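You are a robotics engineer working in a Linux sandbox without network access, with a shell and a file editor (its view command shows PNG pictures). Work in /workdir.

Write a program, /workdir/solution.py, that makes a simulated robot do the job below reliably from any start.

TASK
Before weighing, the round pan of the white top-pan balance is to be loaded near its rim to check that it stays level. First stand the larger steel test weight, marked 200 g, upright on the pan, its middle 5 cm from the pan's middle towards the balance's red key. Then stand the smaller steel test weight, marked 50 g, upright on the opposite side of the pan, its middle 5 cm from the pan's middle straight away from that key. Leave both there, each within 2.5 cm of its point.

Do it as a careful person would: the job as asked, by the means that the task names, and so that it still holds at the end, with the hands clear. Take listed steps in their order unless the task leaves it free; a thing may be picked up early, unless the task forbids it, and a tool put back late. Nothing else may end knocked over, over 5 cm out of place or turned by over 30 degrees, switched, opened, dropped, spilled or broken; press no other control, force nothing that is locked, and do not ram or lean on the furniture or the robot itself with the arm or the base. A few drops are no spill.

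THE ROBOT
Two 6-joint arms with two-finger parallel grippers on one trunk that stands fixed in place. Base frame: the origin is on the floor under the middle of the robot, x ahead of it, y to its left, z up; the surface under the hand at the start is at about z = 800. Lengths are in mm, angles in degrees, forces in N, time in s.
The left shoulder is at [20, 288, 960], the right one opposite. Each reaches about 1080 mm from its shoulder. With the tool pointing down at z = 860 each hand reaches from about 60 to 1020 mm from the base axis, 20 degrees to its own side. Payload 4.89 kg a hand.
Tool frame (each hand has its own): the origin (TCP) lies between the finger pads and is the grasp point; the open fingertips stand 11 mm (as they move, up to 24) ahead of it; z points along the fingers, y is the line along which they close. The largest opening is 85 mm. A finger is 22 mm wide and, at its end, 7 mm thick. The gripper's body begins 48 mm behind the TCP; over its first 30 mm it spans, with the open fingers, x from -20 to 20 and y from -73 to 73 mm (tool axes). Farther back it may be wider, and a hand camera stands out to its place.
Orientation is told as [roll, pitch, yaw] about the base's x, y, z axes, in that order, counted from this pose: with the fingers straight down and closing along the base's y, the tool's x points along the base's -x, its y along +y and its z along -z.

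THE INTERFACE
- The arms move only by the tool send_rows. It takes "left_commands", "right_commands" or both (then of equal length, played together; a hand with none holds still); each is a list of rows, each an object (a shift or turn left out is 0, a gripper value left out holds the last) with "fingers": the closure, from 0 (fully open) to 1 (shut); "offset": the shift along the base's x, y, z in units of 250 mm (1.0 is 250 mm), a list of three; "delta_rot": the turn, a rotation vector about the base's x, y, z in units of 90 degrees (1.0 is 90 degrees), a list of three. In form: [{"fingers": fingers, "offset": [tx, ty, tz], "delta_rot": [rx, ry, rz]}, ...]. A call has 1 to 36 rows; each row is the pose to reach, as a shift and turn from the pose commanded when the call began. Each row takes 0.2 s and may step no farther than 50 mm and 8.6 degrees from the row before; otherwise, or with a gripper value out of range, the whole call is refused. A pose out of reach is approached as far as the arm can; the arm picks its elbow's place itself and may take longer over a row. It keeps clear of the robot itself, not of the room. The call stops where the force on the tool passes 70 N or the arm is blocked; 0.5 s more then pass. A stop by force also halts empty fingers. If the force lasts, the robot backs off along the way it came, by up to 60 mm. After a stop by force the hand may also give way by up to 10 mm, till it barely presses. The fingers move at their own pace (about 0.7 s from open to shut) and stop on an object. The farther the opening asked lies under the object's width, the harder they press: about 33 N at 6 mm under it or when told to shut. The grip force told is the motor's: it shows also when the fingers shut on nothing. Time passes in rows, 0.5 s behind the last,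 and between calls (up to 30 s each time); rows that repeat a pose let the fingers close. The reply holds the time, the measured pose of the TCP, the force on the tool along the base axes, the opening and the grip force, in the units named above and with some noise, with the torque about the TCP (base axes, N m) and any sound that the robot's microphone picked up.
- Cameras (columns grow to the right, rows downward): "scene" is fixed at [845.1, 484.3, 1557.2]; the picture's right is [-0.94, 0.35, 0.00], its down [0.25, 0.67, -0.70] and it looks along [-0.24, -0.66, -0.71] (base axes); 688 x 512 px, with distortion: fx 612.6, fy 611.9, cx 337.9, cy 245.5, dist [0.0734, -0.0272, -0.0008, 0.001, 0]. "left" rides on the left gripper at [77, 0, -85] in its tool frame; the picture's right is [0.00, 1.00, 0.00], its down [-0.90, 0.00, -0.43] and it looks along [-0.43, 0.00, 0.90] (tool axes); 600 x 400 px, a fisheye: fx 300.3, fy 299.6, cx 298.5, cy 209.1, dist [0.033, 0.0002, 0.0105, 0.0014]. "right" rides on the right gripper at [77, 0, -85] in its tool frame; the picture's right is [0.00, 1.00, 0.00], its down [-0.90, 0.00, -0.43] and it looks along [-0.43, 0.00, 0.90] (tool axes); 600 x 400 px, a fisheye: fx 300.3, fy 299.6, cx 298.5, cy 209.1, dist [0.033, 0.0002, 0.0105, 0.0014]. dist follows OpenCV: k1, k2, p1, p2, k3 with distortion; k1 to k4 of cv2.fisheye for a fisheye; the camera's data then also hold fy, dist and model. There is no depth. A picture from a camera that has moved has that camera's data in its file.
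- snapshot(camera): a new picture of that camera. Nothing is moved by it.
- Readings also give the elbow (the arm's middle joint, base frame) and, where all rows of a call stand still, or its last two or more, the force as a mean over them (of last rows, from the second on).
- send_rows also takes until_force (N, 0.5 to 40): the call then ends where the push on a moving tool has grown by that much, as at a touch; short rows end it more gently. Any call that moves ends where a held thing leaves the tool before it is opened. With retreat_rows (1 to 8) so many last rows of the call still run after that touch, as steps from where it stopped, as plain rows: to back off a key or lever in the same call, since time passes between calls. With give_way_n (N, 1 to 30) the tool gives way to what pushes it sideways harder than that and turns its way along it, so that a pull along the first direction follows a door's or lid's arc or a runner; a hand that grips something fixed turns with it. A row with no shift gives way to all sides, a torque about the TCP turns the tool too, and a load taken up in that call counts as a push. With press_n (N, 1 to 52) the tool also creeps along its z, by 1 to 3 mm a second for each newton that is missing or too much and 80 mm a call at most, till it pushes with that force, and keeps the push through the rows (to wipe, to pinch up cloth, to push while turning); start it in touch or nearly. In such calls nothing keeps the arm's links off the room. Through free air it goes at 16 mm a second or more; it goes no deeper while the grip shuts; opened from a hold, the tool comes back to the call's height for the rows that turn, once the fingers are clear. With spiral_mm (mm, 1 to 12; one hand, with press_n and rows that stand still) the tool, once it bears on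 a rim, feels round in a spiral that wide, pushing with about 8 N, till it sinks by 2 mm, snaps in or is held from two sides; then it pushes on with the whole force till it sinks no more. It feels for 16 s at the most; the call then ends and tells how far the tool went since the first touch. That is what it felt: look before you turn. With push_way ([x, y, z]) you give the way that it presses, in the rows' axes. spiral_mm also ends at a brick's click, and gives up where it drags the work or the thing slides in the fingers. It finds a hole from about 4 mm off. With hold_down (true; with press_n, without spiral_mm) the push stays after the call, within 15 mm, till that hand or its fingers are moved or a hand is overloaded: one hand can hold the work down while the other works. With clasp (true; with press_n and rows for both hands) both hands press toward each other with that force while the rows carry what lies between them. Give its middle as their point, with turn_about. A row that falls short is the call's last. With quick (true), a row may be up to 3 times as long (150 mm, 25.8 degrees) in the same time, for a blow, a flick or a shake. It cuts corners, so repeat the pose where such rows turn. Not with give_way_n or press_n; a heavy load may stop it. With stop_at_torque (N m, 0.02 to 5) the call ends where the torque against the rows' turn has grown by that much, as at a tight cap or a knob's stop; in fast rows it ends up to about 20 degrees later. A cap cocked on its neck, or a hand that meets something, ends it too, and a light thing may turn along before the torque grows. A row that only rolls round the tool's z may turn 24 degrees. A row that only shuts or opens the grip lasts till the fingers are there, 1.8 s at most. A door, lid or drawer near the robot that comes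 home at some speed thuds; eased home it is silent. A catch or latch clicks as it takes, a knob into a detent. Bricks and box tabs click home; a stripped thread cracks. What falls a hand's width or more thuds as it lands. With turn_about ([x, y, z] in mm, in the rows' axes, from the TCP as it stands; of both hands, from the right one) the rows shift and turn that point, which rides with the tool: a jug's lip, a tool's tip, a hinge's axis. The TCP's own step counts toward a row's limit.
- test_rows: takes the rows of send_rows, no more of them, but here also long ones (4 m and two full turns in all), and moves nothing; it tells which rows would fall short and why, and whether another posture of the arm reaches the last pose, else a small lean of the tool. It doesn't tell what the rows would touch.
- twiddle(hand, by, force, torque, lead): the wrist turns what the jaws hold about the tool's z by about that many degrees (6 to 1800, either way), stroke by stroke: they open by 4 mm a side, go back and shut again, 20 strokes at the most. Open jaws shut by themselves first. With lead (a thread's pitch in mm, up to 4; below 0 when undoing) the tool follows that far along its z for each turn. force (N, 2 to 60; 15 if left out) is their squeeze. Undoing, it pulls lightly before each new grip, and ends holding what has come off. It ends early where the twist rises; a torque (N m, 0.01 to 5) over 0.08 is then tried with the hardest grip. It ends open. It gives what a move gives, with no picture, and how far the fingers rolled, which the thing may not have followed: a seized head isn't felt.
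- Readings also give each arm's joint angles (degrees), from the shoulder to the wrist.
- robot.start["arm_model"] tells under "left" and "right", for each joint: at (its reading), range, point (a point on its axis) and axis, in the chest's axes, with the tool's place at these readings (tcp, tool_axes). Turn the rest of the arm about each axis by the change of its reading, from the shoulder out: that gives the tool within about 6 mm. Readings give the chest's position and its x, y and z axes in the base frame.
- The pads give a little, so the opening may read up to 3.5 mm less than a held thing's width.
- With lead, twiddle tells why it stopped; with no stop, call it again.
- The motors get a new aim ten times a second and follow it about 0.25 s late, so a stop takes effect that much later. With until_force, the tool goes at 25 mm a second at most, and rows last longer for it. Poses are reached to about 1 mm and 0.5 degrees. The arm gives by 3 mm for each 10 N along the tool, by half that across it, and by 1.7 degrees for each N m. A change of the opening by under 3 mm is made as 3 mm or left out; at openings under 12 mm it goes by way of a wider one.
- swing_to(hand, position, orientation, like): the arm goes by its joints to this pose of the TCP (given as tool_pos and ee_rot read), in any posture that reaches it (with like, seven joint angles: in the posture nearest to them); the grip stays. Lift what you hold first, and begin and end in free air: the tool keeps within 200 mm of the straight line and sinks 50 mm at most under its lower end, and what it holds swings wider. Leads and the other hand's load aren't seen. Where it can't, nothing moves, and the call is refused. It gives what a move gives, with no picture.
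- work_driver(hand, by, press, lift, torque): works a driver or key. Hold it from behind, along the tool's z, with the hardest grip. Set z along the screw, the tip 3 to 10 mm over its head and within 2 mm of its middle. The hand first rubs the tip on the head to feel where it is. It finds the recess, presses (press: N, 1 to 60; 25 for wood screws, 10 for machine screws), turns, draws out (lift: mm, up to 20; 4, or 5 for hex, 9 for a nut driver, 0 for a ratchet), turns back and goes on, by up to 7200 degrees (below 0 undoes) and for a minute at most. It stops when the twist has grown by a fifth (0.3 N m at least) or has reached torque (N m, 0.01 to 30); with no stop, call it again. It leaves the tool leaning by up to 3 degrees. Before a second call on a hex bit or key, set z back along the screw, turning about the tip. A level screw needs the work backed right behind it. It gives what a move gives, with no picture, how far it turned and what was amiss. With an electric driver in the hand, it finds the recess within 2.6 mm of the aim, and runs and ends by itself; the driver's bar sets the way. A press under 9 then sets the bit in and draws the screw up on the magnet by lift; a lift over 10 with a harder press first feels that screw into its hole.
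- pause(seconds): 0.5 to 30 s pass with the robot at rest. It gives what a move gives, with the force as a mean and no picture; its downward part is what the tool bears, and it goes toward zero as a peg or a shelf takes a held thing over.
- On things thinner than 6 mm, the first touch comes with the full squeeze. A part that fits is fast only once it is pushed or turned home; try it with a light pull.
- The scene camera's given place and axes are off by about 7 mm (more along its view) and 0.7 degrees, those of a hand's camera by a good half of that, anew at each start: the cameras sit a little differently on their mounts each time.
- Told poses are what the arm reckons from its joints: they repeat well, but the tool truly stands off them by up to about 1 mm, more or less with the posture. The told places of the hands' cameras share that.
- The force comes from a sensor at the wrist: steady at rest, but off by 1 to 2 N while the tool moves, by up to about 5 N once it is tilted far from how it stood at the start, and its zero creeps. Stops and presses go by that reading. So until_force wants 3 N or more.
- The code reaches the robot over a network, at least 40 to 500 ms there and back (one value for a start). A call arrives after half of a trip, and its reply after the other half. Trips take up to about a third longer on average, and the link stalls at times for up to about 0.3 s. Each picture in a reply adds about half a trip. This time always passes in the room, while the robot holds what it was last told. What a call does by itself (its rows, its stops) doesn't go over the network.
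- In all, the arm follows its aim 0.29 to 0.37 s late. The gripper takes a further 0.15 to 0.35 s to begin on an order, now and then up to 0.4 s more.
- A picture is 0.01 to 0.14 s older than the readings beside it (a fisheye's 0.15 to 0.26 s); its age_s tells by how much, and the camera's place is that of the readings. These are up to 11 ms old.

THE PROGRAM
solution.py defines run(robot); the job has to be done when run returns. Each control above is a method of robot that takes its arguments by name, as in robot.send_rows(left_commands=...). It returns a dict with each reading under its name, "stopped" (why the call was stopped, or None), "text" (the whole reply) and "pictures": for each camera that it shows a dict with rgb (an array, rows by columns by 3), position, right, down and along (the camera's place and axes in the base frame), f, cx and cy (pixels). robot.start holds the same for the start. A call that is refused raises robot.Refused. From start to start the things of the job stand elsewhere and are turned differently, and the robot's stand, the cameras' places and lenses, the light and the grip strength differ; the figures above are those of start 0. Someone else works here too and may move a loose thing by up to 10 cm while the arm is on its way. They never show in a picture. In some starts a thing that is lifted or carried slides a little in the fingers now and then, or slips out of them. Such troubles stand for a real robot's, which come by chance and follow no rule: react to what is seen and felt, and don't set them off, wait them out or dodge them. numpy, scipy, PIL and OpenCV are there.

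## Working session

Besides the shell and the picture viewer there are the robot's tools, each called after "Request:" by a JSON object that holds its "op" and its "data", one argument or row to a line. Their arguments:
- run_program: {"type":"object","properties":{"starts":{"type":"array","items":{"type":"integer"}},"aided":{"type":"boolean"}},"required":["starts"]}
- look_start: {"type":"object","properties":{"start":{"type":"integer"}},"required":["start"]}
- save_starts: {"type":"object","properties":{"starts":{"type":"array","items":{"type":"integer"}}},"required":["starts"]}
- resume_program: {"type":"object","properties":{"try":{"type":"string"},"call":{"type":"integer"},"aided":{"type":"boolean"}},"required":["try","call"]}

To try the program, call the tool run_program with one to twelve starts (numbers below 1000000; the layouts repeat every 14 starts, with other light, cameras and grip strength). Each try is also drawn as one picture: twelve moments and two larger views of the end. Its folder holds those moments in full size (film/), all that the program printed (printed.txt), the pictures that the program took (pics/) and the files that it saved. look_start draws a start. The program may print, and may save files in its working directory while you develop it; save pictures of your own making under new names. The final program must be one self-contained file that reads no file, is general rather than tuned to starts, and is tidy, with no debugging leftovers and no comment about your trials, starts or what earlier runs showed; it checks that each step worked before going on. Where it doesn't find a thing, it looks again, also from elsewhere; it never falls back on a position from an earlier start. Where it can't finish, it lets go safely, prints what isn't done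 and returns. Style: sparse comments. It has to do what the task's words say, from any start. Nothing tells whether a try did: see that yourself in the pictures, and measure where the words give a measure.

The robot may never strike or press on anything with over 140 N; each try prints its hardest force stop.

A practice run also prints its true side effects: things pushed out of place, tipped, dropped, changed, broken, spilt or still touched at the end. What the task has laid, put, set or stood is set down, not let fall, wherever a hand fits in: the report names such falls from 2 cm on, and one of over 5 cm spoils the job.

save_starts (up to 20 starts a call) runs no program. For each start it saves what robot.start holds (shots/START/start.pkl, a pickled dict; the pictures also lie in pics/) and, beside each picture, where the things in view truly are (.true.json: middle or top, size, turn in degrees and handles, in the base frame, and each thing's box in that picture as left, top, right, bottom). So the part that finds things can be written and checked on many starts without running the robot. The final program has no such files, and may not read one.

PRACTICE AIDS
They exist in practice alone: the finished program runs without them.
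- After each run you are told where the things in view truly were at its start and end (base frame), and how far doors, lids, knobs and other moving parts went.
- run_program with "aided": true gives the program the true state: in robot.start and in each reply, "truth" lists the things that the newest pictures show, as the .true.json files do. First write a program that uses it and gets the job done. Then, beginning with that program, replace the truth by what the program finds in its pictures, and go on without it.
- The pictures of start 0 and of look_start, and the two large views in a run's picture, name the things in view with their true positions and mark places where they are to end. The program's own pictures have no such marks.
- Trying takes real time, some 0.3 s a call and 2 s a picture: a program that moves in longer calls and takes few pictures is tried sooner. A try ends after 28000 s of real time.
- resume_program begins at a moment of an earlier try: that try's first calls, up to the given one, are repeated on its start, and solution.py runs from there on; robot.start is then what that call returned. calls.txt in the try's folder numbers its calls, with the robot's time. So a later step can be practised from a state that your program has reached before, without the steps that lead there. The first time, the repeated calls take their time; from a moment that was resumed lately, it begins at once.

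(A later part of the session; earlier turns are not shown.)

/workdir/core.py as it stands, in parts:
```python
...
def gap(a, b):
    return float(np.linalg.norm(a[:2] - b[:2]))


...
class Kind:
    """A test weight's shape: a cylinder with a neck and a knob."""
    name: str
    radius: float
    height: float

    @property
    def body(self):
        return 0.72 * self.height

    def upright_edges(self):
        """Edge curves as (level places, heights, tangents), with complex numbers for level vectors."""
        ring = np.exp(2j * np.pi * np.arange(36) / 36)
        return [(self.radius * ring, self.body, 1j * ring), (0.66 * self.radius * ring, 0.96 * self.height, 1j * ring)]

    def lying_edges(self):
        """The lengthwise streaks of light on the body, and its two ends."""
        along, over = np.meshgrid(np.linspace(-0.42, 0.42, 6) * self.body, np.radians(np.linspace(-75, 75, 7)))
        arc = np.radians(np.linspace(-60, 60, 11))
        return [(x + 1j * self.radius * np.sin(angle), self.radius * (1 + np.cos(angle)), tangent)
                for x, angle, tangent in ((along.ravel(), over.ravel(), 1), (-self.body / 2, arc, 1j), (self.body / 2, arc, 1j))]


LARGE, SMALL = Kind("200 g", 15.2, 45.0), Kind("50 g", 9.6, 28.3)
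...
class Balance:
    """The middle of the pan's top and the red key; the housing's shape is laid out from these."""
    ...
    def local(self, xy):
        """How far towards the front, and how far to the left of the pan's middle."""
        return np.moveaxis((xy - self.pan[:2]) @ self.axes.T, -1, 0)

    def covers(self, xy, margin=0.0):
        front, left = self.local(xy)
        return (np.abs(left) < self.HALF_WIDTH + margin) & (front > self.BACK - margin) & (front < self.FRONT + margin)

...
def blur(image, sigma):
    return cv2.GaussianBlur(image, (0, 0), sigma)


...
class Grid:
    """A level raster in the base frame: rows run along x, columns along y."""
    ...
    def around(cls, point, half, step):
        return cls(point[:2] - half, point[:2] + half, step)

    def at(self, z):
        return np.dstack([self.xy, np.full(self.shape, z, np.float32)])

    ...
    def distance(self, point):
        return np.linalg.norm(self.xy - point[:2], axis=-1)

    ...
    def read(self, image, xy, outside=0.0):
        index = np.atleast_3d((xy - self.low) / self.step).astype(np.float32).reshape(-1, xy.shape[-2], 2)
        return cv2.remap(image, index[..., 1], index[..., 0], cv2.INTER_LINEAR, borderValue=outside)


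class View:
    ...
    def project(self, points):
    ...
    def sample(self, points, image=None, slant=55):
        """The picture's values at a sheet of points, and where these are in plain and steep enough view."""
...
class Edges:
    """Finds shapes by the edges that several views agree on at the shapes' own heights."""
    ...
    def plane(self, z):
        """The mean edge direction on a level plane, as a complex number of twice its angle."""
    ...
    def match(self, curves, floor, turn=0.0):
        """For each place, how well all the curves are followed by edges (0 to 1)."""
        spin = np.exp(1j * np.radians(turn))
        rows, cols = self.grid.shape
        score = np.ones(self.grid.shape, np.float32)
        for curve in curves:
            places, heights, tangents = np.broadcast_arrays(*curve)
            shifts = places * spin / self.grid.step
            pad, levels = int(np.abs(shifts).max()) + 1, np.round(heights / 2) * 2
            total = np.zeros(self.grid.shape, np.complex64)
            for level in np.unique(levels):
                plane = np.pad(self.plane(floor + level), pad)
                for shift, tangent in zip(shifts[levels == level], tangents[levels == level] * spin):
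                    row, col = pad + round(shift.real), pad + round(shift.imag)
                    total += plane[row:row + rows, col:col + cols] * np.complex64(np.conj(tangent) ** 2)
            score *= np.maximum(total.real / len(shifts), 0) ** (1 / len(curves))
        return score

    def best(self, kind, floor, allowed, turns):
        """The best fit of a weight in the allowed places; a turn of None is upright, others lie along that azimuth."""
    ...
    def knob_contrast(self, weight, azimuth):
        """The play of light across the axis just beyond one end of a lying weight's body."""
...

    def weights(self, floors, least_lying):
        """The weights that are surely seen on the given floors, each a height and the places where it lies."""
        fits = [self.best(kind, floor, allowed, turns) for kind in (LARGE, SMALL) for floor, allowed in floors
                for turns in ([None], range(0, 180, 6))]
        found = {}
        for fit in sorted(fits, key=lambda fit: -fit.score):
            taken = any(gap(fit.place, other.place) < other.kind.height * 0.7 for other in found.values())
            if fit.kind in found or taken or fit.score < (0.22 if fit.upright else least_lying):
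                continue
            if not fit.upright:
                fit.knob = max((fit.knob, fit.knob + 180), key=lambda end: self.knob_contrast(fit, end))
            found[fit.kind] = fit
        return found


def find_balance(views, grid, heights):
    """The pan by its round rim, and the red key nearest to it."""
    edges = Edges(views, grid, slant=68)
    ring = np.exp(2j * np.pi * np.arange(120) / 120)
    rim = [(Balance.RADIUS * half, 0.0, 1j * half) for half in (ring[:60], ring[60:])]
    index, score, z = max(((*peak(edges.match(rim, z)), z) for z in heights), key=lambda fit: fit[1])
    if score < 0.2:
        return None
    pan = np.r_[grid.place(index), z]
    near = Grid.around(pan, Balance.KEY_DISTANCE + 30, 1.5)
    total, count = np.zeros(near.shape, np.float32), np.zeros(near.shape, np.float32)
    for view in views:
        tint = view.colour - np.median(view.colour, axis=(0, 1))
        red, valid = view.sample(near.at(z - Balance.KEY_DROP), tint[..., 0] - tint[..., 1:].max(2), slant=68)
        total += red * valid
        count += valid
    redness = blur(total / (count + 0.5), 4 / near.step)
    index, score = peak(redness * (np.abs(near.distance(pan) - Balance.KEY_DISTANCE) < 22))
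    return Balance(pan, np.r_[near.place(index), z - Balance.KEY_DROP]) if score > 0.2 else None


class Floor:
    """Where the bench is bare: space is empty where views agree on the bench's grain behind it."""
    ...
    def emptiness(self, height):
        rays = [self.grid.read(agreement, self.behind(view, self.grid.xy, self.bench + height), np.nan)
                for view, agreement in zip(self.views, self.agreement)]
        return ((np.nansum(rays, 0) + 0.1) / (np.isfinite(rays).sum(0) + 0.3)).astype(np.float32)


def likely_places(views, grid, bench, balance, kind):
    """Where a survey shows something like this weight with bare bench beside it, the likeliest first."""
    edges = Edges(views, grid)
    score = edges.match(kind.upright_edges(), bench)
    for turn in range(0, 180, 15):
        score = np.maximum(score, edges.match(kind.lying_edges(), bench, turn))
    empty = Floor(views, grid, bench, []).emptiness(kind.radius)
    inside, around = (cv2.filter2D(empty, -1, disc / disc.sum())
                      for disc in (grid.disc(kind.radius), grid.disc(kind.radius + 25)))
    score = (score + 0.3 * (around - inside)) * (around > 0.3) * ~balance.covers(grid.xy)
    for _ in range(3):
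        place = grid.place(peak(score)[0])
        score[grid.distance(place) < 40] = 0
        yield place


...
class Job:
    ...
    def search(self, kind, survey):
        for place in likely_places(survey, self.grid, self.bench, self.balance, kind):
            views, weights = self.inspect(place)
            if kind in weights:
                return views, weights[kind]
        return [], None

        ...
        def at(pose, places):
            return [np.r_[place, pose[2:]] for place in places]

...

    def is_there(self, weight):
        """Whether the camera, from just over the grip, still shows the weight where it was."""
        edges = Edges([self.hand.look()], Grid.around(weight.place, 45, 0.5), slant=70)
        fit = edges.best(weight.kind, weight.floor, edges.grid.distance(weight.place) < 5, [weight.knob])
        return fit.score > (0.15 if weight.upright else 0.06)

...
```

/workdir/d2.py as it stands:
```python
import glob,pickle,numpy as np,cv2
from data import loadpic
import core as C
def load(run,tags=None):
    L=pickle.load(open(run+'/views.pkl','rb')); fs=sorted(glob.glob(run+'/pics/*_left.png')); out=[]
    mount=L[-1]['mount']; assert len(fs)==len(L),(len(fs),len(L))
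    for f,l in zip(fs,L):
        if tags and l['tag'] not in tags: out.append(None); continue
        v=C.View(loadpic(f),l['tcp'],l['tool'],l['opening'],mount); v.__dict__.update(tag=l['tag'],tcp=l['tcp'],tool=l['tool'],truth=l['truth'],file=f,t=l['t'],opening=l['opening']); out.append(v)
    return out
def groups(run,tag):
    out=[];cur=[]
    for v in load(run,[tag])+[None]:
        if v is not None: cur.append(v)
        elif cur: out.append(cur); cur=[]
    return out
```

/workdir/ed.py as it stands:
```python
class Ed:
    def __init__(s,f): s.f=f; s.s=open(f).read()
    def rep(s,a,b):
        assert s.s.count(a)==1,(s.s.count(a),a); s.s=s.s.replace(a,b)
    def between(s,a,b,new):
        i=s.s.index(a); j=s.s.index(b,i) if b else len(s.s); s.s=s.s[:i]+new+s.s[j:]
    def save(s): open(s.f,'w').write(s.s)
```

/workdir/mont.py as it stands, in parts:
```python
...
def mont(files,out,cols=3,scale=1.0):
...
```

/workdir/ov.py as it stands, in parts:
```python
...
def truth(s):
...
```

Request:
{"op": "resume_program", "data": {
  "try": "011_start34",
  "call": 282,
  "aided": true
}}

```text
start 34: the program ran to its end; ended at 277 s after 11 calls; force stops 0; side effects: weight tipped; picture: runs/012_start34/film.png
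truly, at the start (base frame, mm): test weight middle [514.0, -54.0, 822.0], turned -130.0 degrees; top pan balance pan top [870.0, 0.0, 872.0], turned -90.0 degrees; test weight middle [644.0, -239.0, 814.0], turned 91.0 degrees; acidity meter electrode holder middle [854.0, -383.0, 1052.0], slid to 0.1 (shut 0.0, open 110.0); mortar middle [660.0, 170.0, 832.0], turned -90.0 degrees; glass beaker middle [695.0, -320.0, 836.0], turned -90.0 degrees; sample bottle cap middle [685.0, -140.0, 897.0], turned -90.0 degrees; glass beaker middle [695.0, -410.0, 836.0], turned -90.0 degrees; top pan balance power key middle [711.0, 65.0, 839.0], slid to -0.0 (shut 0.0, open 3.0); glass beaker middle [695.0, -230.0, 836.0], turned -90.0 degrees; top pan balance tare key middle [711.0, 0.0, 839.0], slid to -0.0 (shut 0.0, open 3.0); glass beaker middle [710.0, -500.0, 847.0], turned -90.0 degrees; tag printer print key middle [790.0, 285.0, 890.0], slid to -0.0 (shut 0.0, open 3.0); acidity meter cal key middle [792.0, -290.0, 842.0], slid to -0.0 (shut 0.0, open 3.0); pestle middle [603.0, 330.0, 817.0], turned -82.0 degrees; sample bottle middle [685.0, -140.0, 851.0], turned -90.0 degrees
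truly, at the end (base frame, mm): test weight middle [555.0, 13.0, 815.0], turned 176.0 degrees; top pan balance pan top [870.0, 0.0, 872.0], turned -90.0 degrees; test weight middle [644.0, -239.0, 814.0], turned 91.0 degrees; top pan balance tare key middle [711.0, 0.0, 839.0], slid to -0.0 (shut 0.0, open 3.0); top pan balance power key middle [711.0, 65.0, 839.0], slid to -0.0 (shut 0.0, open 3.0); top pan balance cal key middle [711.0, -65.0, 839.0], slid to -0.0 (shut 0.0, open 3.0); mortar middle [660.0, 170.0, 832.0], turned -90.0 degrees; sample bottle cap middle [685.0, -140.0, 897.0], turned -90.0 degrees; sample bottle middle [685.0, -140.0, 851.0], turned -90.0 degrees; glass beaker middle [695.0, -230.0, 836.0], turned -90.0 degrees; top pan balance middle [830.0, 0.0, 836.0], turned -90.0 degrees; acidity meter power key middle [792.0, -210.0, 842.0], slid to -0.0 (shut 0.0, open 3.0); pestle middle [603.0, 330.0, 817.0], turned -82.0 degrees; tag printer print key middle [790.0, 285.0, 890.0], slid to -0.0 (shut 0.0, open 3.0); acidity meter read key middle [792.0, -250.0, 842.0], slid to -0.0 (shut 0.0, open 3.0); glass beaker middle [695.0, -320.0, 836.0], turned -90.0 degrees
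truly, parts that move: acidity meter electrode holder slides from 0 (shut) to 110 (open) mm: 0.1 at the start, 0.1 to 0.1 on the way, 0.1 at the end; top pan balance power key slides from 0 (shut) to 3 (open) mm: -0 at the start, -0 to -0 on the way, -0 at the end; top pan balance tare key slides from 0 (shut) to 3 (open) mm: -0 at the start, -0 to -0 on the way, -0 at the end; tag printer print key slides from 0 (shut) to 3 (open) mm: -0 at the start, -0 to -0 on the way, -0 at the end; acidity meter cal key slides from 0 (shut) to 3 (open) mm: -0 at the start, -0 to -0 on the way, -0 at the end; top pan balance cal key slides from 0 (shut) to 3 (open) mm: -0 at the start, -0 to -0 on the way, -0 at the end; tag printer power key slides from 0 (shut) to 3 (open) mm: -0 at the start, -0 to -0 on the way, -0 at the end; tag printer lid turns from 0 (shut) to 100 (open) degrees: -0 at the start, -0 to -0 on the way, -0 at the end
0, 13.0, 815.0], 'size': [31.0, 31.0, 45.0], 'yaw': 176.0, 'tilt': 90, 'foot_top_z': [794.0, 837.0]}, {'name': 'top pan balance pan', 'top': [870.0, 0.0, 872.0], 'size': [110.0, 110.0], 'yaw': -90.0}, {'name': 'test weight', 'centre': [644.0, -239.0, 814.0], 'size': [19.0, 19.0, 28.0], 'yaw': 91.0, 'tilt': 0, 'foot_top_z': [800.0, 828.0]}, {'name': 'top pan balance tare key', 'centre': [711.0, 0.0, 839.0], 'handles': [[710.0, 0.0, 841.0]], 'moves': 'slides', 'axis': [0.47, 0.0, -0.88], 'now': -0.0, 'shut_open': [0.0, 3.0]}, {'name': 'top pan balance power key', 'centre': [711.0, 65.0, 839.0], 'handles': [[710.0, 65.0, 841.0]], 'moves': 'slides', 'axis': [0.47, 0.0, -0.88], 'now': -0.0, 'shut_open': [0.0, 3.0]}, {'name': 'top pan balance cal key', 'centre': [711.0, -65.0, 839.0], 'handles': [[710.0, -65.0, 841.0]], 'moves': 'slides', 'axis': [0.47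, 0.0, -0.88], 'now': -0.0, 'shut_open': [0.0, 3.0]}, {'name': 'mortar', 'centre': [660.0, 170.0, 832.0], 'size': [120.0, 114.0, 63.0], 'yaw': -90.0, 'tilt': 0, 'foot_top_z': [800.0, 863.0]}, {'name': 'sample bottle cap', 'centre': [685.0, -140.0, 897.0], 'size': [36.0, 36.0, 18.0], 'yaw': -90.0, 'tilt': 0, 'foot_top_z': [888.0, 906.0]}, {'name': 'sample bottle', 'centre': [685.0, -140.0, 851.0], 'size': [52.0, 52.0, 103.0], 'yaw': -90.0, 'tilt': 0, 'foot_top_z': [800.0, 903.0]}, {'name': 'glass beaker', 'centre': [695.0, -230.0, 836.0], 'size': [52.0, 52.0, 72.0], 'yaw': -90.0, 'tilt': 0, 'foot_top_z': [800.0, 872.0]}, {'name': 'top pan balance', 'centre': [830.0, 0.0, 836.0], 'size': [200.0, 280.0, 72.0], 'yaw': -90.0, 'tilt': 0, 'foot_top_z': [800.0, 872.0]}, {'name': 'acidity meter power key', 'centre': [792.0, -210.0, 842.0], 'handles': [[791.0, -210.0, 845.0]], 'moves': 'slides', 'axis': [0.38, 0.0, -0.93], 'now': -0.0, 'shut_open': [0.0, 3.0]}, {'name': 'pestle', 'centre': [603.0, 330.0, 817.0], 'size': [130.0, 34.0, 34.0], 'yaw': -82.0, 'tilt': 9, 'foot_top_z': [797.0, 836.0]}, {'name': 'tag printer print key', 'centre': [790.0, 285.0, 890.0], 'handles': [[790.0, 285.0, 893.0]], 'moves': 'slides', 'axis': [0.0, 0.0, -1.0], 'now': -0.0, 'shut_open': [0.0, 3.0]}, {'name': 'acidity meter read key', 'centre': [792.0, -250.0, 842.0], 'handles': [[791.0, -250.0, 845.0]], 'moves': 'slides', 'axis': [0.38, 0.0, -0.93], 'now': -0.0, 'shut_open': [0.0, 3.0]}, {'name': 'glass beaker', 'centre': [695.0, -320.0, 836.0], 'size': [52.0, 52.0, 72.0], 'yaw': -90.0, 'tilt': 0, 'foot_top_z': [800.0, 872.0]}], 'pictures': {}}
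```

```bash
cd /workdir && sed "s/'truth': .*//" runs/012_start34/printed.txt | cut -c1-900
```

```text
start [507.0, -2.6, 934.2] [0.0, 13.7, -171.7] [34.5, 18.8, 0.0, 103.8, 132.7, 99.2, -138.0] [169.1, 337.0, 1362.1] None
[507.  -3. 934.   8.  14.]
{'at': '', 'range': '', 'point': '', 'axis': '', 'slides': '', 'tcp': '', 'tool_axes': ''}
{'stopped': None, 'text': 'every row is in reach', 'every row is in reach': '', 
{'stopped': None, 'text': 'every row is in reach', 'every row is in reach': '', 
[514.   0. 938.  43.  19.] [514.   0. 938.  43.  19.] [37.4, 22.3, 0.0, 97.0, 122.3, 108.4, -100.1] None
[520.   3. 941.  77.  24.] [520.   2. 941.  77.  24.] [38.0, 28.5, 0.0, 84.5, 102.2, 111.4, -62.7] None
[527.   5. 945. 112.  28.] [526.   6. 946. 112.  28.] [35.2, 35.6, 0.0, 70.1, 81.3, 105.2, -29.5] None
[533.   8. 948. 147.  33.] [534.   8. 948. 146.  33.] [29.5, 40.9, 0.0, 60.2, 68.2, 92.1, -3.7] None
[540.  11. 952. 181.  38.] [541.  10. 951. 181.  39.] [22.5, 40.4, 0.0, 62.0, 66.3, 75.6, 19.1] None
[547.  13. 955. 216.  43.] [546.  13. 955. 215.  43.] [15.6, 32.4, 0.0, 77.8, 79.7, 58.2, 41.9] None
[553.  16. 959. 250.  48.] [553.  17. 958. 250.  48.] [10.0, 22.0, 0.0, 101.5, 113.3, 42.8, 75.8] None
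[556.  17. 875. 264.  50.] [556.  17. 875. 264.  50.] [9.1, 28.6, 0.0, 113.4, 145.4, 40.0, 94.8] None
{'stopped': None, 'text': 'left hand would fall short: row 3, 4, 5, 6 (row 3: joint 3 at its end (1 is at the shoulder); short by 4.0 mm and 3.0 degrees; another posture of the arm reaches the last pose)', 'left hand would fall short': 'row 3, 4, 5, 6 (row 3: joint 3 at its end (1 is at the shoulder); short by 4.0 mm and 3.0 degrees; another posture of the arm reaches the last pose)', 
```

```bash
cd /workdir && cat mont.py && cat > t_v.py <<'E'
from d2 import *; from mont import mont
def crop(v,p,half=45,s=2):
    u=v.project(np.array([p],np.float32))[0]; im=np.exp(v.colour)-12
    im=cv2.getRectSubPix(im.clip(0,255).astype(np.uint8),(2*half,2*half),(float(u[0]),float(u[1])))
    return cv2.resize(im,None,fx=s,fy=s,interpolation=cv2.INTER_CUBIC)[...,::-1].copy()
if __name__=='__main__':
    ims=[]
    for run,k,p in (('28',1,(544,478,815)),('30',5,(558,323,815)),('31',7,(610,272,815)),('28',2,(536,-79,815)),('31',1,(647,-18,815))):
        G=groups('runs/011_start'+run,'inspect')[k]
        ims+=[crop(v,p,60) for v in (G+G)[:5]]
    mont(ims,'/tmp/a.png',5,1)
E
python t_v.py
```

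```text
import sys,cv2,numpy as np,os
def mont(files,out,cols=3,scale=1.0):
    ims=[]
    for f in files:
        im=cv2.imread(f) if isinstance(f,str) else f
        im=cv2.resize(im,None,fx=scale,fy=scale,interpolation=cv2.INTER_AREA if scale<1 else cv2.INTER_CUBIC)
        if isinstance(f,str): cv2.putText(im,os.path.basename(f)[:-4],(3,14),0,.5,(0,255,255),1)
        if im.ndim==2: im=cv2.cvtColor(im,cv2.COLOR_GRAY2BGR)
        ims.append(im)
    h=max(i.shape[0] for i in ims); w=max(i.shape[1] for i in ims)
    rows=-(-len(ims)//cols); M=np.zeros((rows*h,cols*w,3),np.uint8)
    for k,i in enumerate(ims): M[k//cols*h:k//cols*h+i.shape[0],k%cols*w:k%cols*w+i.shape[1]]=i
    cv2.imwrite(out,M)
if __name__=='__main__': mont(sys.argv[4:],sys.argv[1],int(sys.argv[2]),float(sys.argv[3]))
```

View /tmp/a.png

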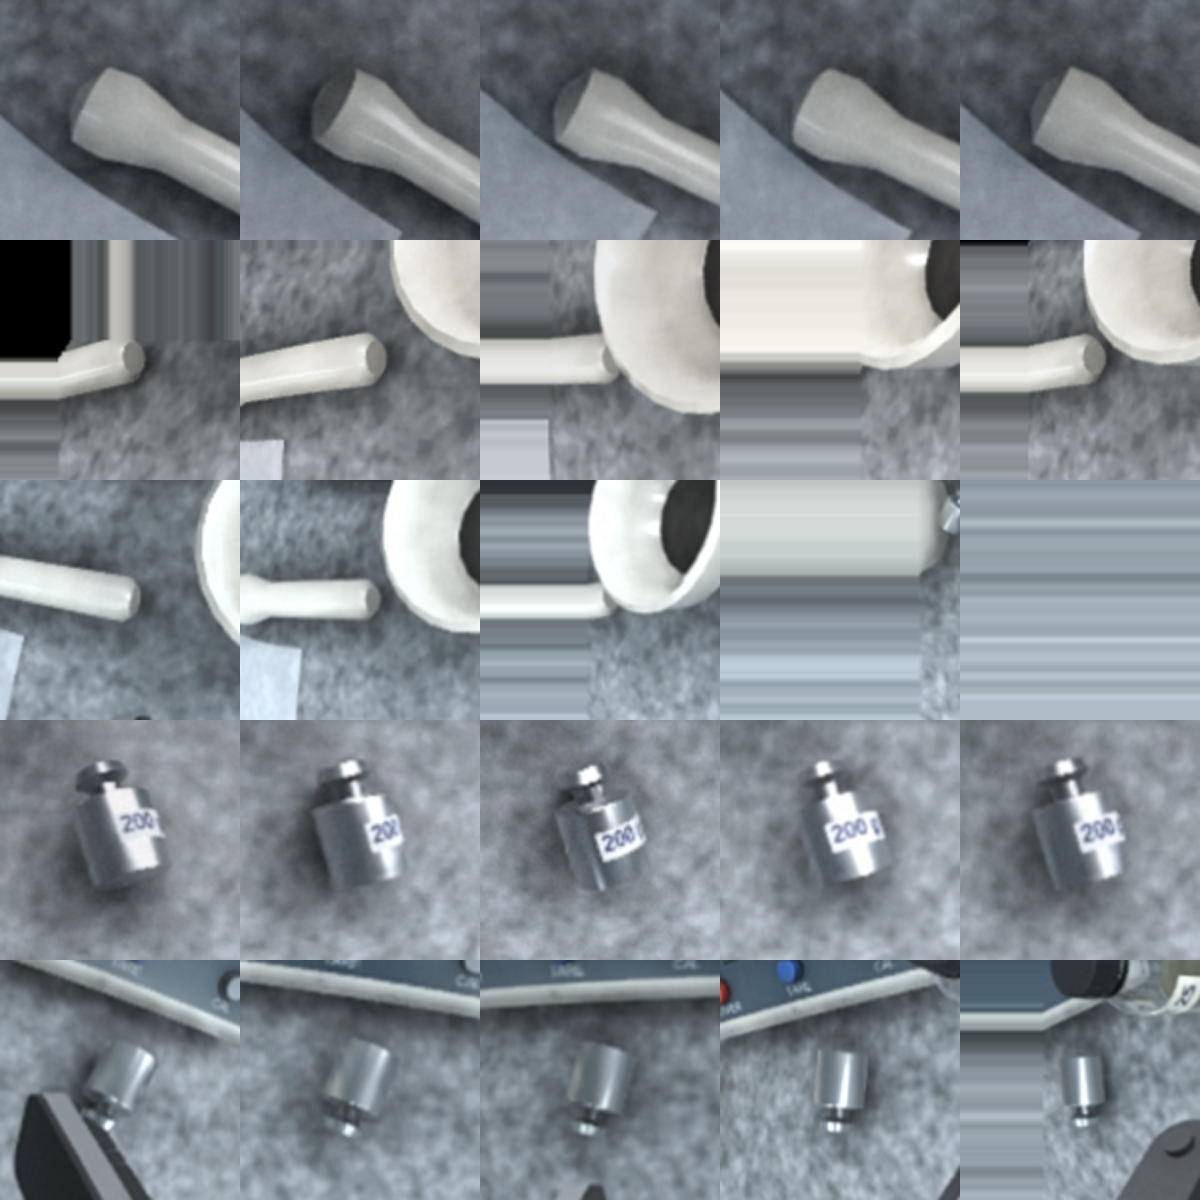

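```bash
cd /workdir && cat > t_q.py <<'E'
from d2 import *; import glob,re,sys
def sectors(E,w):
    out=[]
    for r,z,t in w.kind.upright_edges():
        pl=E.plane(w.floor+round(z/2)*2); xy=np.c_[r.real,r.imag]+w.place
        v=(E.grid.read(pl.real.copy(),xy[None])[0]+1j*E.grid.read(pl.imag.copy(),xy[None])[0])*np.conj(t)**2
        out.append(v.real)
    return np.array(out)
def stats(s):
    k=lambda n:np.array([[np.roll(r,-i)[:n].mean() for i in range(36)] for r in s])
    return 'body %.2f knob %.2f | worst half %.2f third %.2f quarter %.2f'%(s[0].mean(),s[1].mean(),k(18).mean(0).min(),k(12).mean(0).min(),k(9).mean(0).min())
for run in sys.argv[1:]:
    L=[l for l in open(run+'/out.txt') if ' inspect ' in l]
    V=[v for v in load(run,['inspect']) if v]
    for l in L:
        t=float(l.split()[0]); G=[v for v in V if t-19<v.t<=t+.6][-5:]; p=np.array(eval(re.search(r'\[.*?\]',l).group()))
        if 'up s' not in l: continue
        g=C.Grid.around(p,65,.7); E=C.Edges(G,g); bench=float(re.search(r' z(\d+\.\d)',l).group(1))
        for w in E.weights([(bench,g.distance(p)<35)],.2).values():
            T=G[-1].truth[31 if w.kind is C.LARGE else 19]
            if w.upright: print(run[5:],'bench',w.kind.name,'TRUE ' if C.gap(np.array(T['centre']),w.place)<6 else 'FALSE','%.2f'%w.score,stats(sectors(E,w)))
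    G=groups(run,'check_pan')[-1]
    if len(G)<6: continue
    for kind,d in((C.LARGE,31),(C.SMALL,19)):
        T=G[-1].truth[d]; p=np.array(T['centre'])
        if p[2]>870 and T['tilt']<5:
            g=C.Grid.around(p,45,.8); E=C.Edges(G,g); w=E.best(kind,871,g.distance(p)<8,[None]); print(run[5:],'pan  ',kind.name,'TRUE ','%.2f'%w.score,stats(sectors(E,w)))
E
python t_q.py runs/011_start28 runs/011_start30 runs/011_start31 runs/009_start10 runs/010_start23 runs/010_start24 runs/010_start26
```

```text
011_start28 bench 200 g TRUE  0.58 body 0.64 knob 0.55 | worst half 0.56 third 0.51 quarter 0.46
011_start28 bench 200 g FALSE 0.29 body 0.33 knob 0.25 | worst half 0.14 third 0.01 quarter -0.10
011_start30 bench 200 g TRUE  0.51 body 0.49 knob 0.51 | worst half 0.43 third 0.37 quarter 0.35
011_start30 bench 200 g TRUE  0.51 body 0.48 knob 0.51 | worst half 0.44 third 0.43 quarter 0.41
011_start30 bench 50 g TRUE  0.43 body 0.46 knob 0.40 | worst half 0.36 third 0.30 quarter 0.24
011_start30 bench 50 g TRUE  0.39 body 0.35 knob 0.43 | worst half 0.32 third 0.30 quarter 0.30
011_start30 bench 50 g FALSE 0.33 body 0.42 knob 0.24 | worst half 0.12 third -0.04 quarter -0.09
011_start30 bench 50 g FALSE 0.32 body 0.45 knob 0.21 | worst half 0.12 third -0.03 quarter -0.07
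011_start30 pan   200 g TRUE  0.37 body 0.34 knob 0.41 | worst half 0.23 third 0.26 quarter 0.22
011_start31 bench 200 g TRUE  0.43 body 0.36 knob 0.48 | worst half 0.35 third 0.33 quarter 0.28
011_start31 bench 200 g TRUE  0.35 body 0.32 knob 0.36 | worst half 0.29 third 0.25 quarter 0.26
011_start31 bench 50 g FALSE 0.22 body 0.25 knob 0.18 | worst half 0.07 third -0.01 quarter -0.05
011_start31 pan   200 g TRUE  0.21 body 0.12 knob 0.29 | worst half 0.12 third 0.06 quarter 0.05
009_start10 bench 200 g TRUE  0.40 body 0.40 knob 0.40 | worst half 0.34 third 0.32 quarter 0.25
009_start10 bench 50 g TRUE  0.41 body 0.40 knob 0.42 | worst half 0.37 third 0.32 quarter 0.31
009_start10 pan   200 g TRUE  0.39 body 0.47 knob 0.30 | worst half 0.25 third 0.20 quarter 0.18
009_start10 pan   50 g TRUE  0.31 body 0.25 knob 0.36 | worst half 0.22 third 0.19 quarter 0.19
010_start23 bench 200 g TRUE  0.46 body 0.45 knob 0.45 | worst half 0.39 third 0.38 quarter 0.33
010_start23 bench 50 g TRUE  0.35 body 0.37 knob 0.37 | worst half 0.30 third 0.26 quarter 0.22
010_start23 pan   200 g TRUE  0.37 body 0.35 knob 0.40 | worst half 0.24 third 0.24 quarter 0.19
010_start23 pan   50 g TRUE  0.37 body 0.35 knob 0.37 | worst half 0.25 third 0.23 quarter 0.20
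010_start24 bench 200 g TRUE  0.43 body 0.43 knob 0.41 | worst half 0.35 third 0.33 quarter 0.27
010_start24 bench 50 g TRUE  0.38 body 0.34 knob 0.39 | worst half 0.28 third 0.25 quarter 0.25
010_start24 pan   200 g TRUE  0.43 body 0.46 knob 0.40 | worst half 0.31 third 0.32 quarter 0.27
010_start24 pan   50 g TRUE  0.35 body 0.31 knob 0.38 | worst half 0.23 third 0.17 quarter 0.13
010_start26 bench 200 g TRUE  0.48 body 0.48 knob 0.46 | worst half 0.39 third 0.37 quarter 0.36
010_start26 bench 50 g TRUE  0.41 body 0.47 knob 0.36 | worst half 0.33 third 0.25 quarter 0.24
010_start26 pan   200 g TRUE  0.33 body 0.30 knob 0.37 | worst half 0.20 third 0.23 quarter 0.17
010_start26 pan   50 g TRUE  0.33 body 0.27 knob 0.40 | worst half 0.23 third 0.18 quarter 0.15
```

```bash
cd /workdir && cat > t_c.py <<'E'
from d2 import *; from mont import mont
def novelty(views,earlier,grid,z,slant=62):
    total,count=np.zeros((2,)+grid.shape,np.float32); pts=grid.at(z)
    for v in views:
        for o in earlier:
            if np.linalg.norm(v.position-o.position)<8 and np.abs(v.axes-o.axes).max()<.05:
                (a,va),(b,vb)=v.sample(pts,slant=slant),o.sample(pts,slant=slant); ok=va&vb
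                if ok.any():
                    d=C.blur(a-b,1.5/grid.step); d-=np.median(d[ok])
                    total+=np.clip(C.blur(np.abs(d),3/grid.step)/.1-.3,0,1)*ok; count+=ok
    return total/(count+1)
if __name__=='__main__':
  ims=[]; g=C.Grid((200,-600),(1150,520),1.5)
  for run,k,kp,r in (('28',1,1,15),('30',6,6,10),('31',7,7,10)):
    S=groups('runs/011_start'+run,'survey'); Pn=groups('runs/011_start'+run,'check_pan')
    print([np.linalg.norm(a.position-b.position).round(1) for a,b in zip(Pn[0],Pn[kp])],[np.linalg.norm(a.position-b.position).round(1) for a,b in zip(S[0],S[k])][:6],S[k][-1].truth[31]['centre'],S[k][-1].truth[19]['centre'])
    for z in (800+r,872+r):
        n=novelty(S[k]+Pn[kp],S[0]+Pn[0],g,z) if z<850 else novelty(Pn[kp],Pn[0],g,z)
        im=cv2.cvtColor((n*255).astype(np.uint8),cv2.COLOR_GRAY2BGR)
        for d in (31,19): cv2.circle(im,tuple(((np.array(S[k][-1].truth[d]['centre'][:2])-g.low)/1.5).astype(int)[::-1].tolist()),22,(0,0,255),1)
        ims.append(im[:560,60:][::-1,::-1].copy())
  mont(ims[::2]+ims[1::2],'/tmp/a.png',3,.6)
E
python t_c.py
```

```text
[np.float64(3.8), np.float64(4.1), np.float64(5.0), np.float64(4.8), np.float64(3.7), np.float64(4.3)] [np.float64(3.1), np.float64(3.2), np.float64(2.2), np.float64(2.7), np.float64(1.6), np.float64(2.1)] [544.0, -79.0, 815.0] [456.0, -245.0, 814.0]
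[np.float64(3.6), np.float64(3.4), np.float64(3.8), np.float64(3.2), np.float64(4.0), np.float64(4.6)] [np.float64(0.8), np.float64(1.1), np.float64(1.3), np.float64(1.2), np.float64(0.4), np.float64(0.8)] [773.0, 69.0, 894.0] [845.0, 21.0, 882.0]
[np.float64(257.5), np.float64(304.1), np.float64(416.1), np.float64(395.3), np.float64(330.0), np.float64(109.6)] [np.float64(589.0), np.float64(520.4), np.float64(475.5), np.float64(448.9), np.float64(489.7), np.float64(692.5)] [824.0, 18.0, 894.0] [659.0, 113.0, 810.0]
```

View /tmp/a.png

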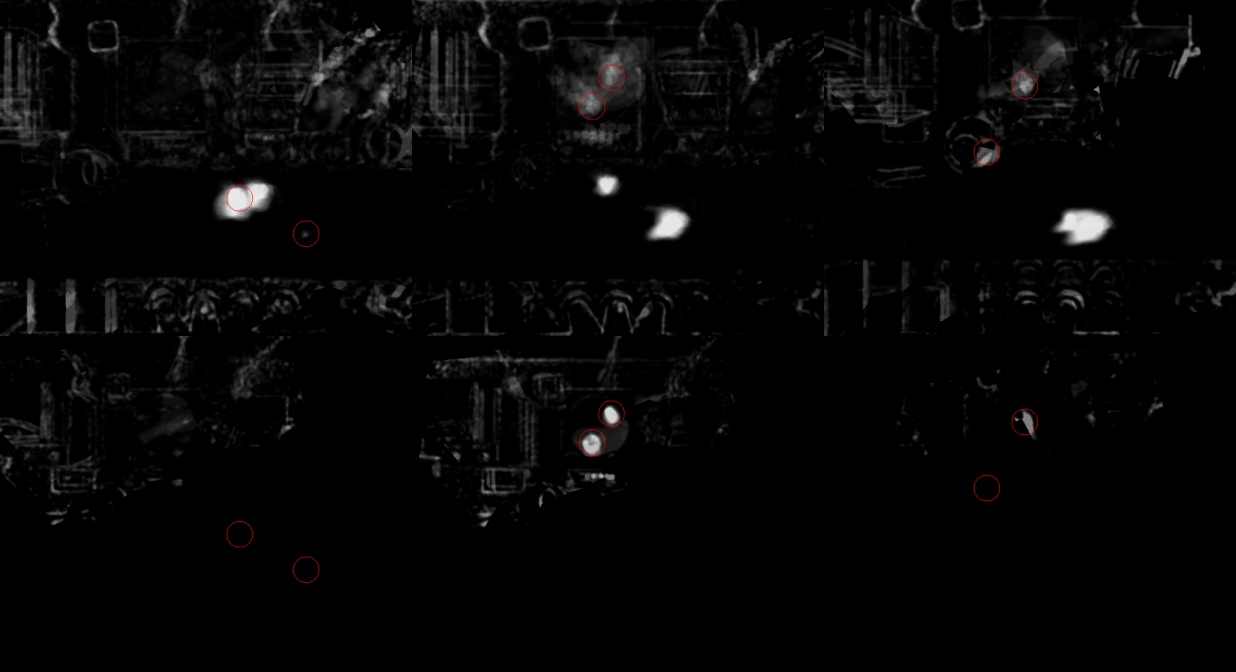

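```bash
cd /workdir && sed -i "s|fs=sorted(glob.glob(run+'/pics/\*_left.png'))|fs=sorted(glob.glob(run+'/pics/*_left.png'),key=lambda f:int(f.split('/')[-1].split('_')[0]))|" d2.py && cp core.py core_v1.py && python - <<'E'
from ed import Ed
e=Ed('core.py')
e.between('    def upright_edges(self):','    def lying_edges','''    def upright_edges(self):
        """The rims of body and knob, each whole and both by sectors, so that they must be seen all round."""
        ring = np.exp(2j * np.pi * np.arange(36) / 36)
        radii, heights = np.array([[[self.radius], [0.66 * self.radius]], [[self.body], [0.96 * self.height]]])
        rims = [(radius * ring, height, 1j * ring) for radius, height in zip(radii, heights)]
        return rims + [(radii * arc, heights, 1j * arc) for arc in np.split(ring, 6)]

''')
e.rep('''"""A test weight's shape: a cylinder with a neck and a knob."""''','''"""A test weight's shape: a cylinder with a neck and a knob.

    Its edge curves are (level places, heights, tangents), with complex numbers for level vectors.
    """''')
e.rep('''np.maximum(total.real / len(shifts), 0) ** (1 / len(curves))''','''np.maximum(total.real / shifts.size, 0.002) ** (1 / len(curves))''')
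e.between('    def weights(self, floors','def find_balance','''    def weights(self, floors, changed=True):
        """The weights that are surely seen on the floors, each a height and a mask. Lying ones count where changed."""
        fits = [self.best(kind, floor, allowed & where, turns) for kind in (LARGE, SMALL) for floor, allowed in floors
                for turns, where in (([None], True), (range(0, 180, 6), changed))]
        found = {}
        for fit in sorted(fits, key=lambda fit: -fit.score):
            taken = any(gap(fit.place, other.place) < other.kind.height * 0.7 for other in found.values())
            if fit.kind in found or taken or fit.score < 0.2:
                continue
            if not fit.upright:
                fit.knob = max((fit.knob, fit.knob + 180), key=lambda end: self.knob_contrast(fit, end))
            found[fit.kind] = fit
        return found


def change(views, earlier, grid, z):
    """How much a level plane differs from earlier views that were taken from the same places (0 to 1)."""
    total, count = np.zeros((2,) + grid.shape, np.float32)
    for view, old in product(views, earlier):
        if np.linalg.norm(view.position - old.position) < 10 and np.abs(view.axes - old.axes).max() < 0.05:
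            (now, seen), (then, was_seen) = (each.sample(grid.at(z), slant=62) for each in (view, old))
            if (valid := seen & was_seen).any():
                difference = blur(now - then, 1.5 / grid.step)
                difference = blur(np.abs(difference - np.median(difference[valid])), 3 / grid.step)
                total += np.clip(10 * difference - 0.3, 0, 1) * valid
                count += valid
    return total / (count + 1)


''')
e.between('def likely_places','    for _ in range(3):\n        place','''def likely_places(views, earlier, grid, bench, balance, kind):
    """Where the views show something like this weight, or something new, on the bench; the likeliest first."""
    edges = Edges(views, grid)
    score = edges.match(kind.upright_edges(), bench)
    for turn in range(0, 180, 15):
        score = np.maximum(score, edges.match(kind.lying_edges(), bench, turn))
    empty = Floor(views, grid, bench, []).emptiness(kind.radius)
    inside, around = (cv2.filter2D(empty, -1, disc / disc.sum())
                      for disc in (grid.disc(kind.radius), grid.disc(kind.radius + 25)))
    new = change(views, earlier, grid, bench + kind.radius) * (1 - inside)
    score = (score + 0.3 * (around - inside) + 0.4 * new) * (around + new / 2 > 0.3) * ~balance.covers(grid.xy)
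''')
e.save()
E
cat > t_r.py <<'E'
from d2 import *; import re,sys
for run in sys.argv[1:]:
    V=[v for v in load(run,['inspect','check_pan','survey','is_there']) if v]; txt=open(run+'/out.txt').read()
    bench=float(re.search(r'calibrate .* (\d+\.\d)',txt).group(1)); S=groups(run,'survey'); Pn=groups(run,'check_pan')
    pan=np.array(eval(re.findall(r'find_balance (\[.*?\])',txt)[1])); bal=C.Balance(pan,pan+[-159,65,-31]); G=C.Grid((200,-600),(1150,520),1.5)
    def tr(w,T):
        T=T[31 if w.kind is C.LARGE else 19]; ok=C.gap(np.array(T['centre']),w.place)<13 and (T['tilt']<10)==w.upright
        return '%s%s%s%.2f'%('' if ok else 'FALSE:',w.kind.name[:-2],'u' if w.upright else 'l',w.score)
    o=[]
    for l in txt.split('\n'):
        if ' inspect ' not in l: continue
        t=float(l.split()[0]); g5=[v for v in V if v.tag=='inspect' and t-19<v.t<=t+.6][-5:]; p=np.array(eval(re.search(r'\[.*?\]',l).group())); g=C.Grid.around(p,65,.7); E=C.Edges(g5,g)
        r=E.weights([(bench,g.distance(p)<35)]); o.append('+'.join(tr(w,g5[-1].truth) for w in r.values()) or 'none(%s)'%' '.join('%.2f'%E.best(k,bench,g.distance(p)<35,t).score for k in(C.LARGE,C.SMALL) for t in([None],range(0,180,6))))
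    print(run,'inspect',*o); o=[]
    for P in Pn[1:]:
        g=C.Grid.around(pan,150,.8); on=g.distance(pan)<80; ho=bal.covers(g.xy)&(bal.local(g.xy)[0]<117)&~on; E=C.Edges(P,g); ch=C.change(P,Pn[0],g,pan[2]+6)>.4
        r=E.weights([(pan[2],on),(pan[2]-12,ho)],ch); far=np.all([g.distance(np.array(T['centre']))>35 for T in P[-1].truth.values()],0)
        o.append('+'.join(tr(w,P[-1].truth) for w in r.values())+'/%d(%.2f %.2f)'%(sum(T['centre'][2]>850 for T in P[-1].truth.values()),max(E.best(k,pan[2],on&far,[None]).score for k in(C.LARGE,C.SMALL)),E.best(C.SMALL,pan[2],on&far&ch,range(0,180,12)).score))
    print('   pan',*o); o=[]
    for i,s in enumerate(S):
        P=[p for p in Pn if p[0].t<s[0].t or p is Pn[0]][-1]; T=s[-1].truth; d=31 if T[31]['centre'][2]<850 else 19
        if T[d]['centre'][2]>850: continue
        pl=list(C.likely_places(s+P,S[0]+Pn[0],G,bench,bal,C.LARGE if d==31 else C.SMALL)); ds=[C.gap(np.array(T[d]['centre']),p) for p in pl]
        o.append('%d%s#%d(%.0f)'%(d,'u' if T[d]['tilt']<10 else 'l',np.argmin(ds),min(ds)))
    print('   rank',*o,flush=True)
E
(python t_r.py runs/011_start28 runs/011_start30 runs/009_start10 runs/010_start23 runs/011_start35 > /tmp/r1.txt 2>&1 & python t_r.py runs/011_start31 runs/011_start34 runs/009_start1 runs/010_start26 > /tmp/r2.txt 2>&1; wait); cat /tmp/r1.txt /tmp/r2.txt
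```

```text
runs/011_start28 inspect 200u0.58 none(0.18 0.18 0.09 0.11) 200l0.27 200l0.29
   pan /0(0.07 0.00) /0(0.07 0.00) /0(0.07 0.00)
   rank 31u#0(2) 31l#0(8) 31l#0(7) 31l#0(8)
runs/011_start30 inspect 200u0.50 200u0.50 50u0.41 50l0.35 50l0.28 50u0.39 none(0.09 0.08 0.19 0.15) none(0.10 0.09 0.18 0.17)
   pan /0(0.06 0.00) 200u0.35/1(0.07 0.00) 200u0.28/1(0.06 0.00) 200u0.28/1(0.06 0.00) 200u0.29/1(0.06 0.00) 200u0.30+50l0.28/2(0.06 0.00) 200u0.32+50l0.25/2(0.05 0.00)
   rank 31u#0(1) 31u#0(1) 19u#0(1) 19l#0(5) 19l#0(6) 19u#0(1)
runs/009_start10 inspect 200u0.39 50u0.40
   pan 200u0.33/1(0.07 0.00) 200u0.35+50u0.27/2(0.07 0.00)
   rank 31u#0(2) 19u#0(3)
runs/010_start23 inspect 200u0.45 50u0.33
   pan 200u0.30/1(0.07 0.00) 200u0.33+50u0.32/2(0.07 0.00)
   rank 31u#0(1) 19u#0(1)
runs/011_start35 inspect 200u0.50 200u0.54 200u0.49 200l0.54 200u0.50 200u0.52 50u0.46 50u0.48
   pan /0(0.08 0.00) /0(0.07 0.00) /0(0.08 0.00) /0(0.07 0.00) /0(0.07 0.00) 200u0.32/1(0.08 0.00) 200u0.37/1(0.07 0.00) 200u0.36+50u0.32/2(0.07 0.00)
   rank 31u#0(1) 31u#0(1) 31u#0(0) 31l#0(9) 31u#0(0) 31u#0(0) 19u#0(1) 19u#0(1)bash:  4123 Killed                     python t_r.py runs/011_start31 runs/011_start34 runs/009_start1 runs/010_start26 > /tmp/r2.txt 2>&1
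```

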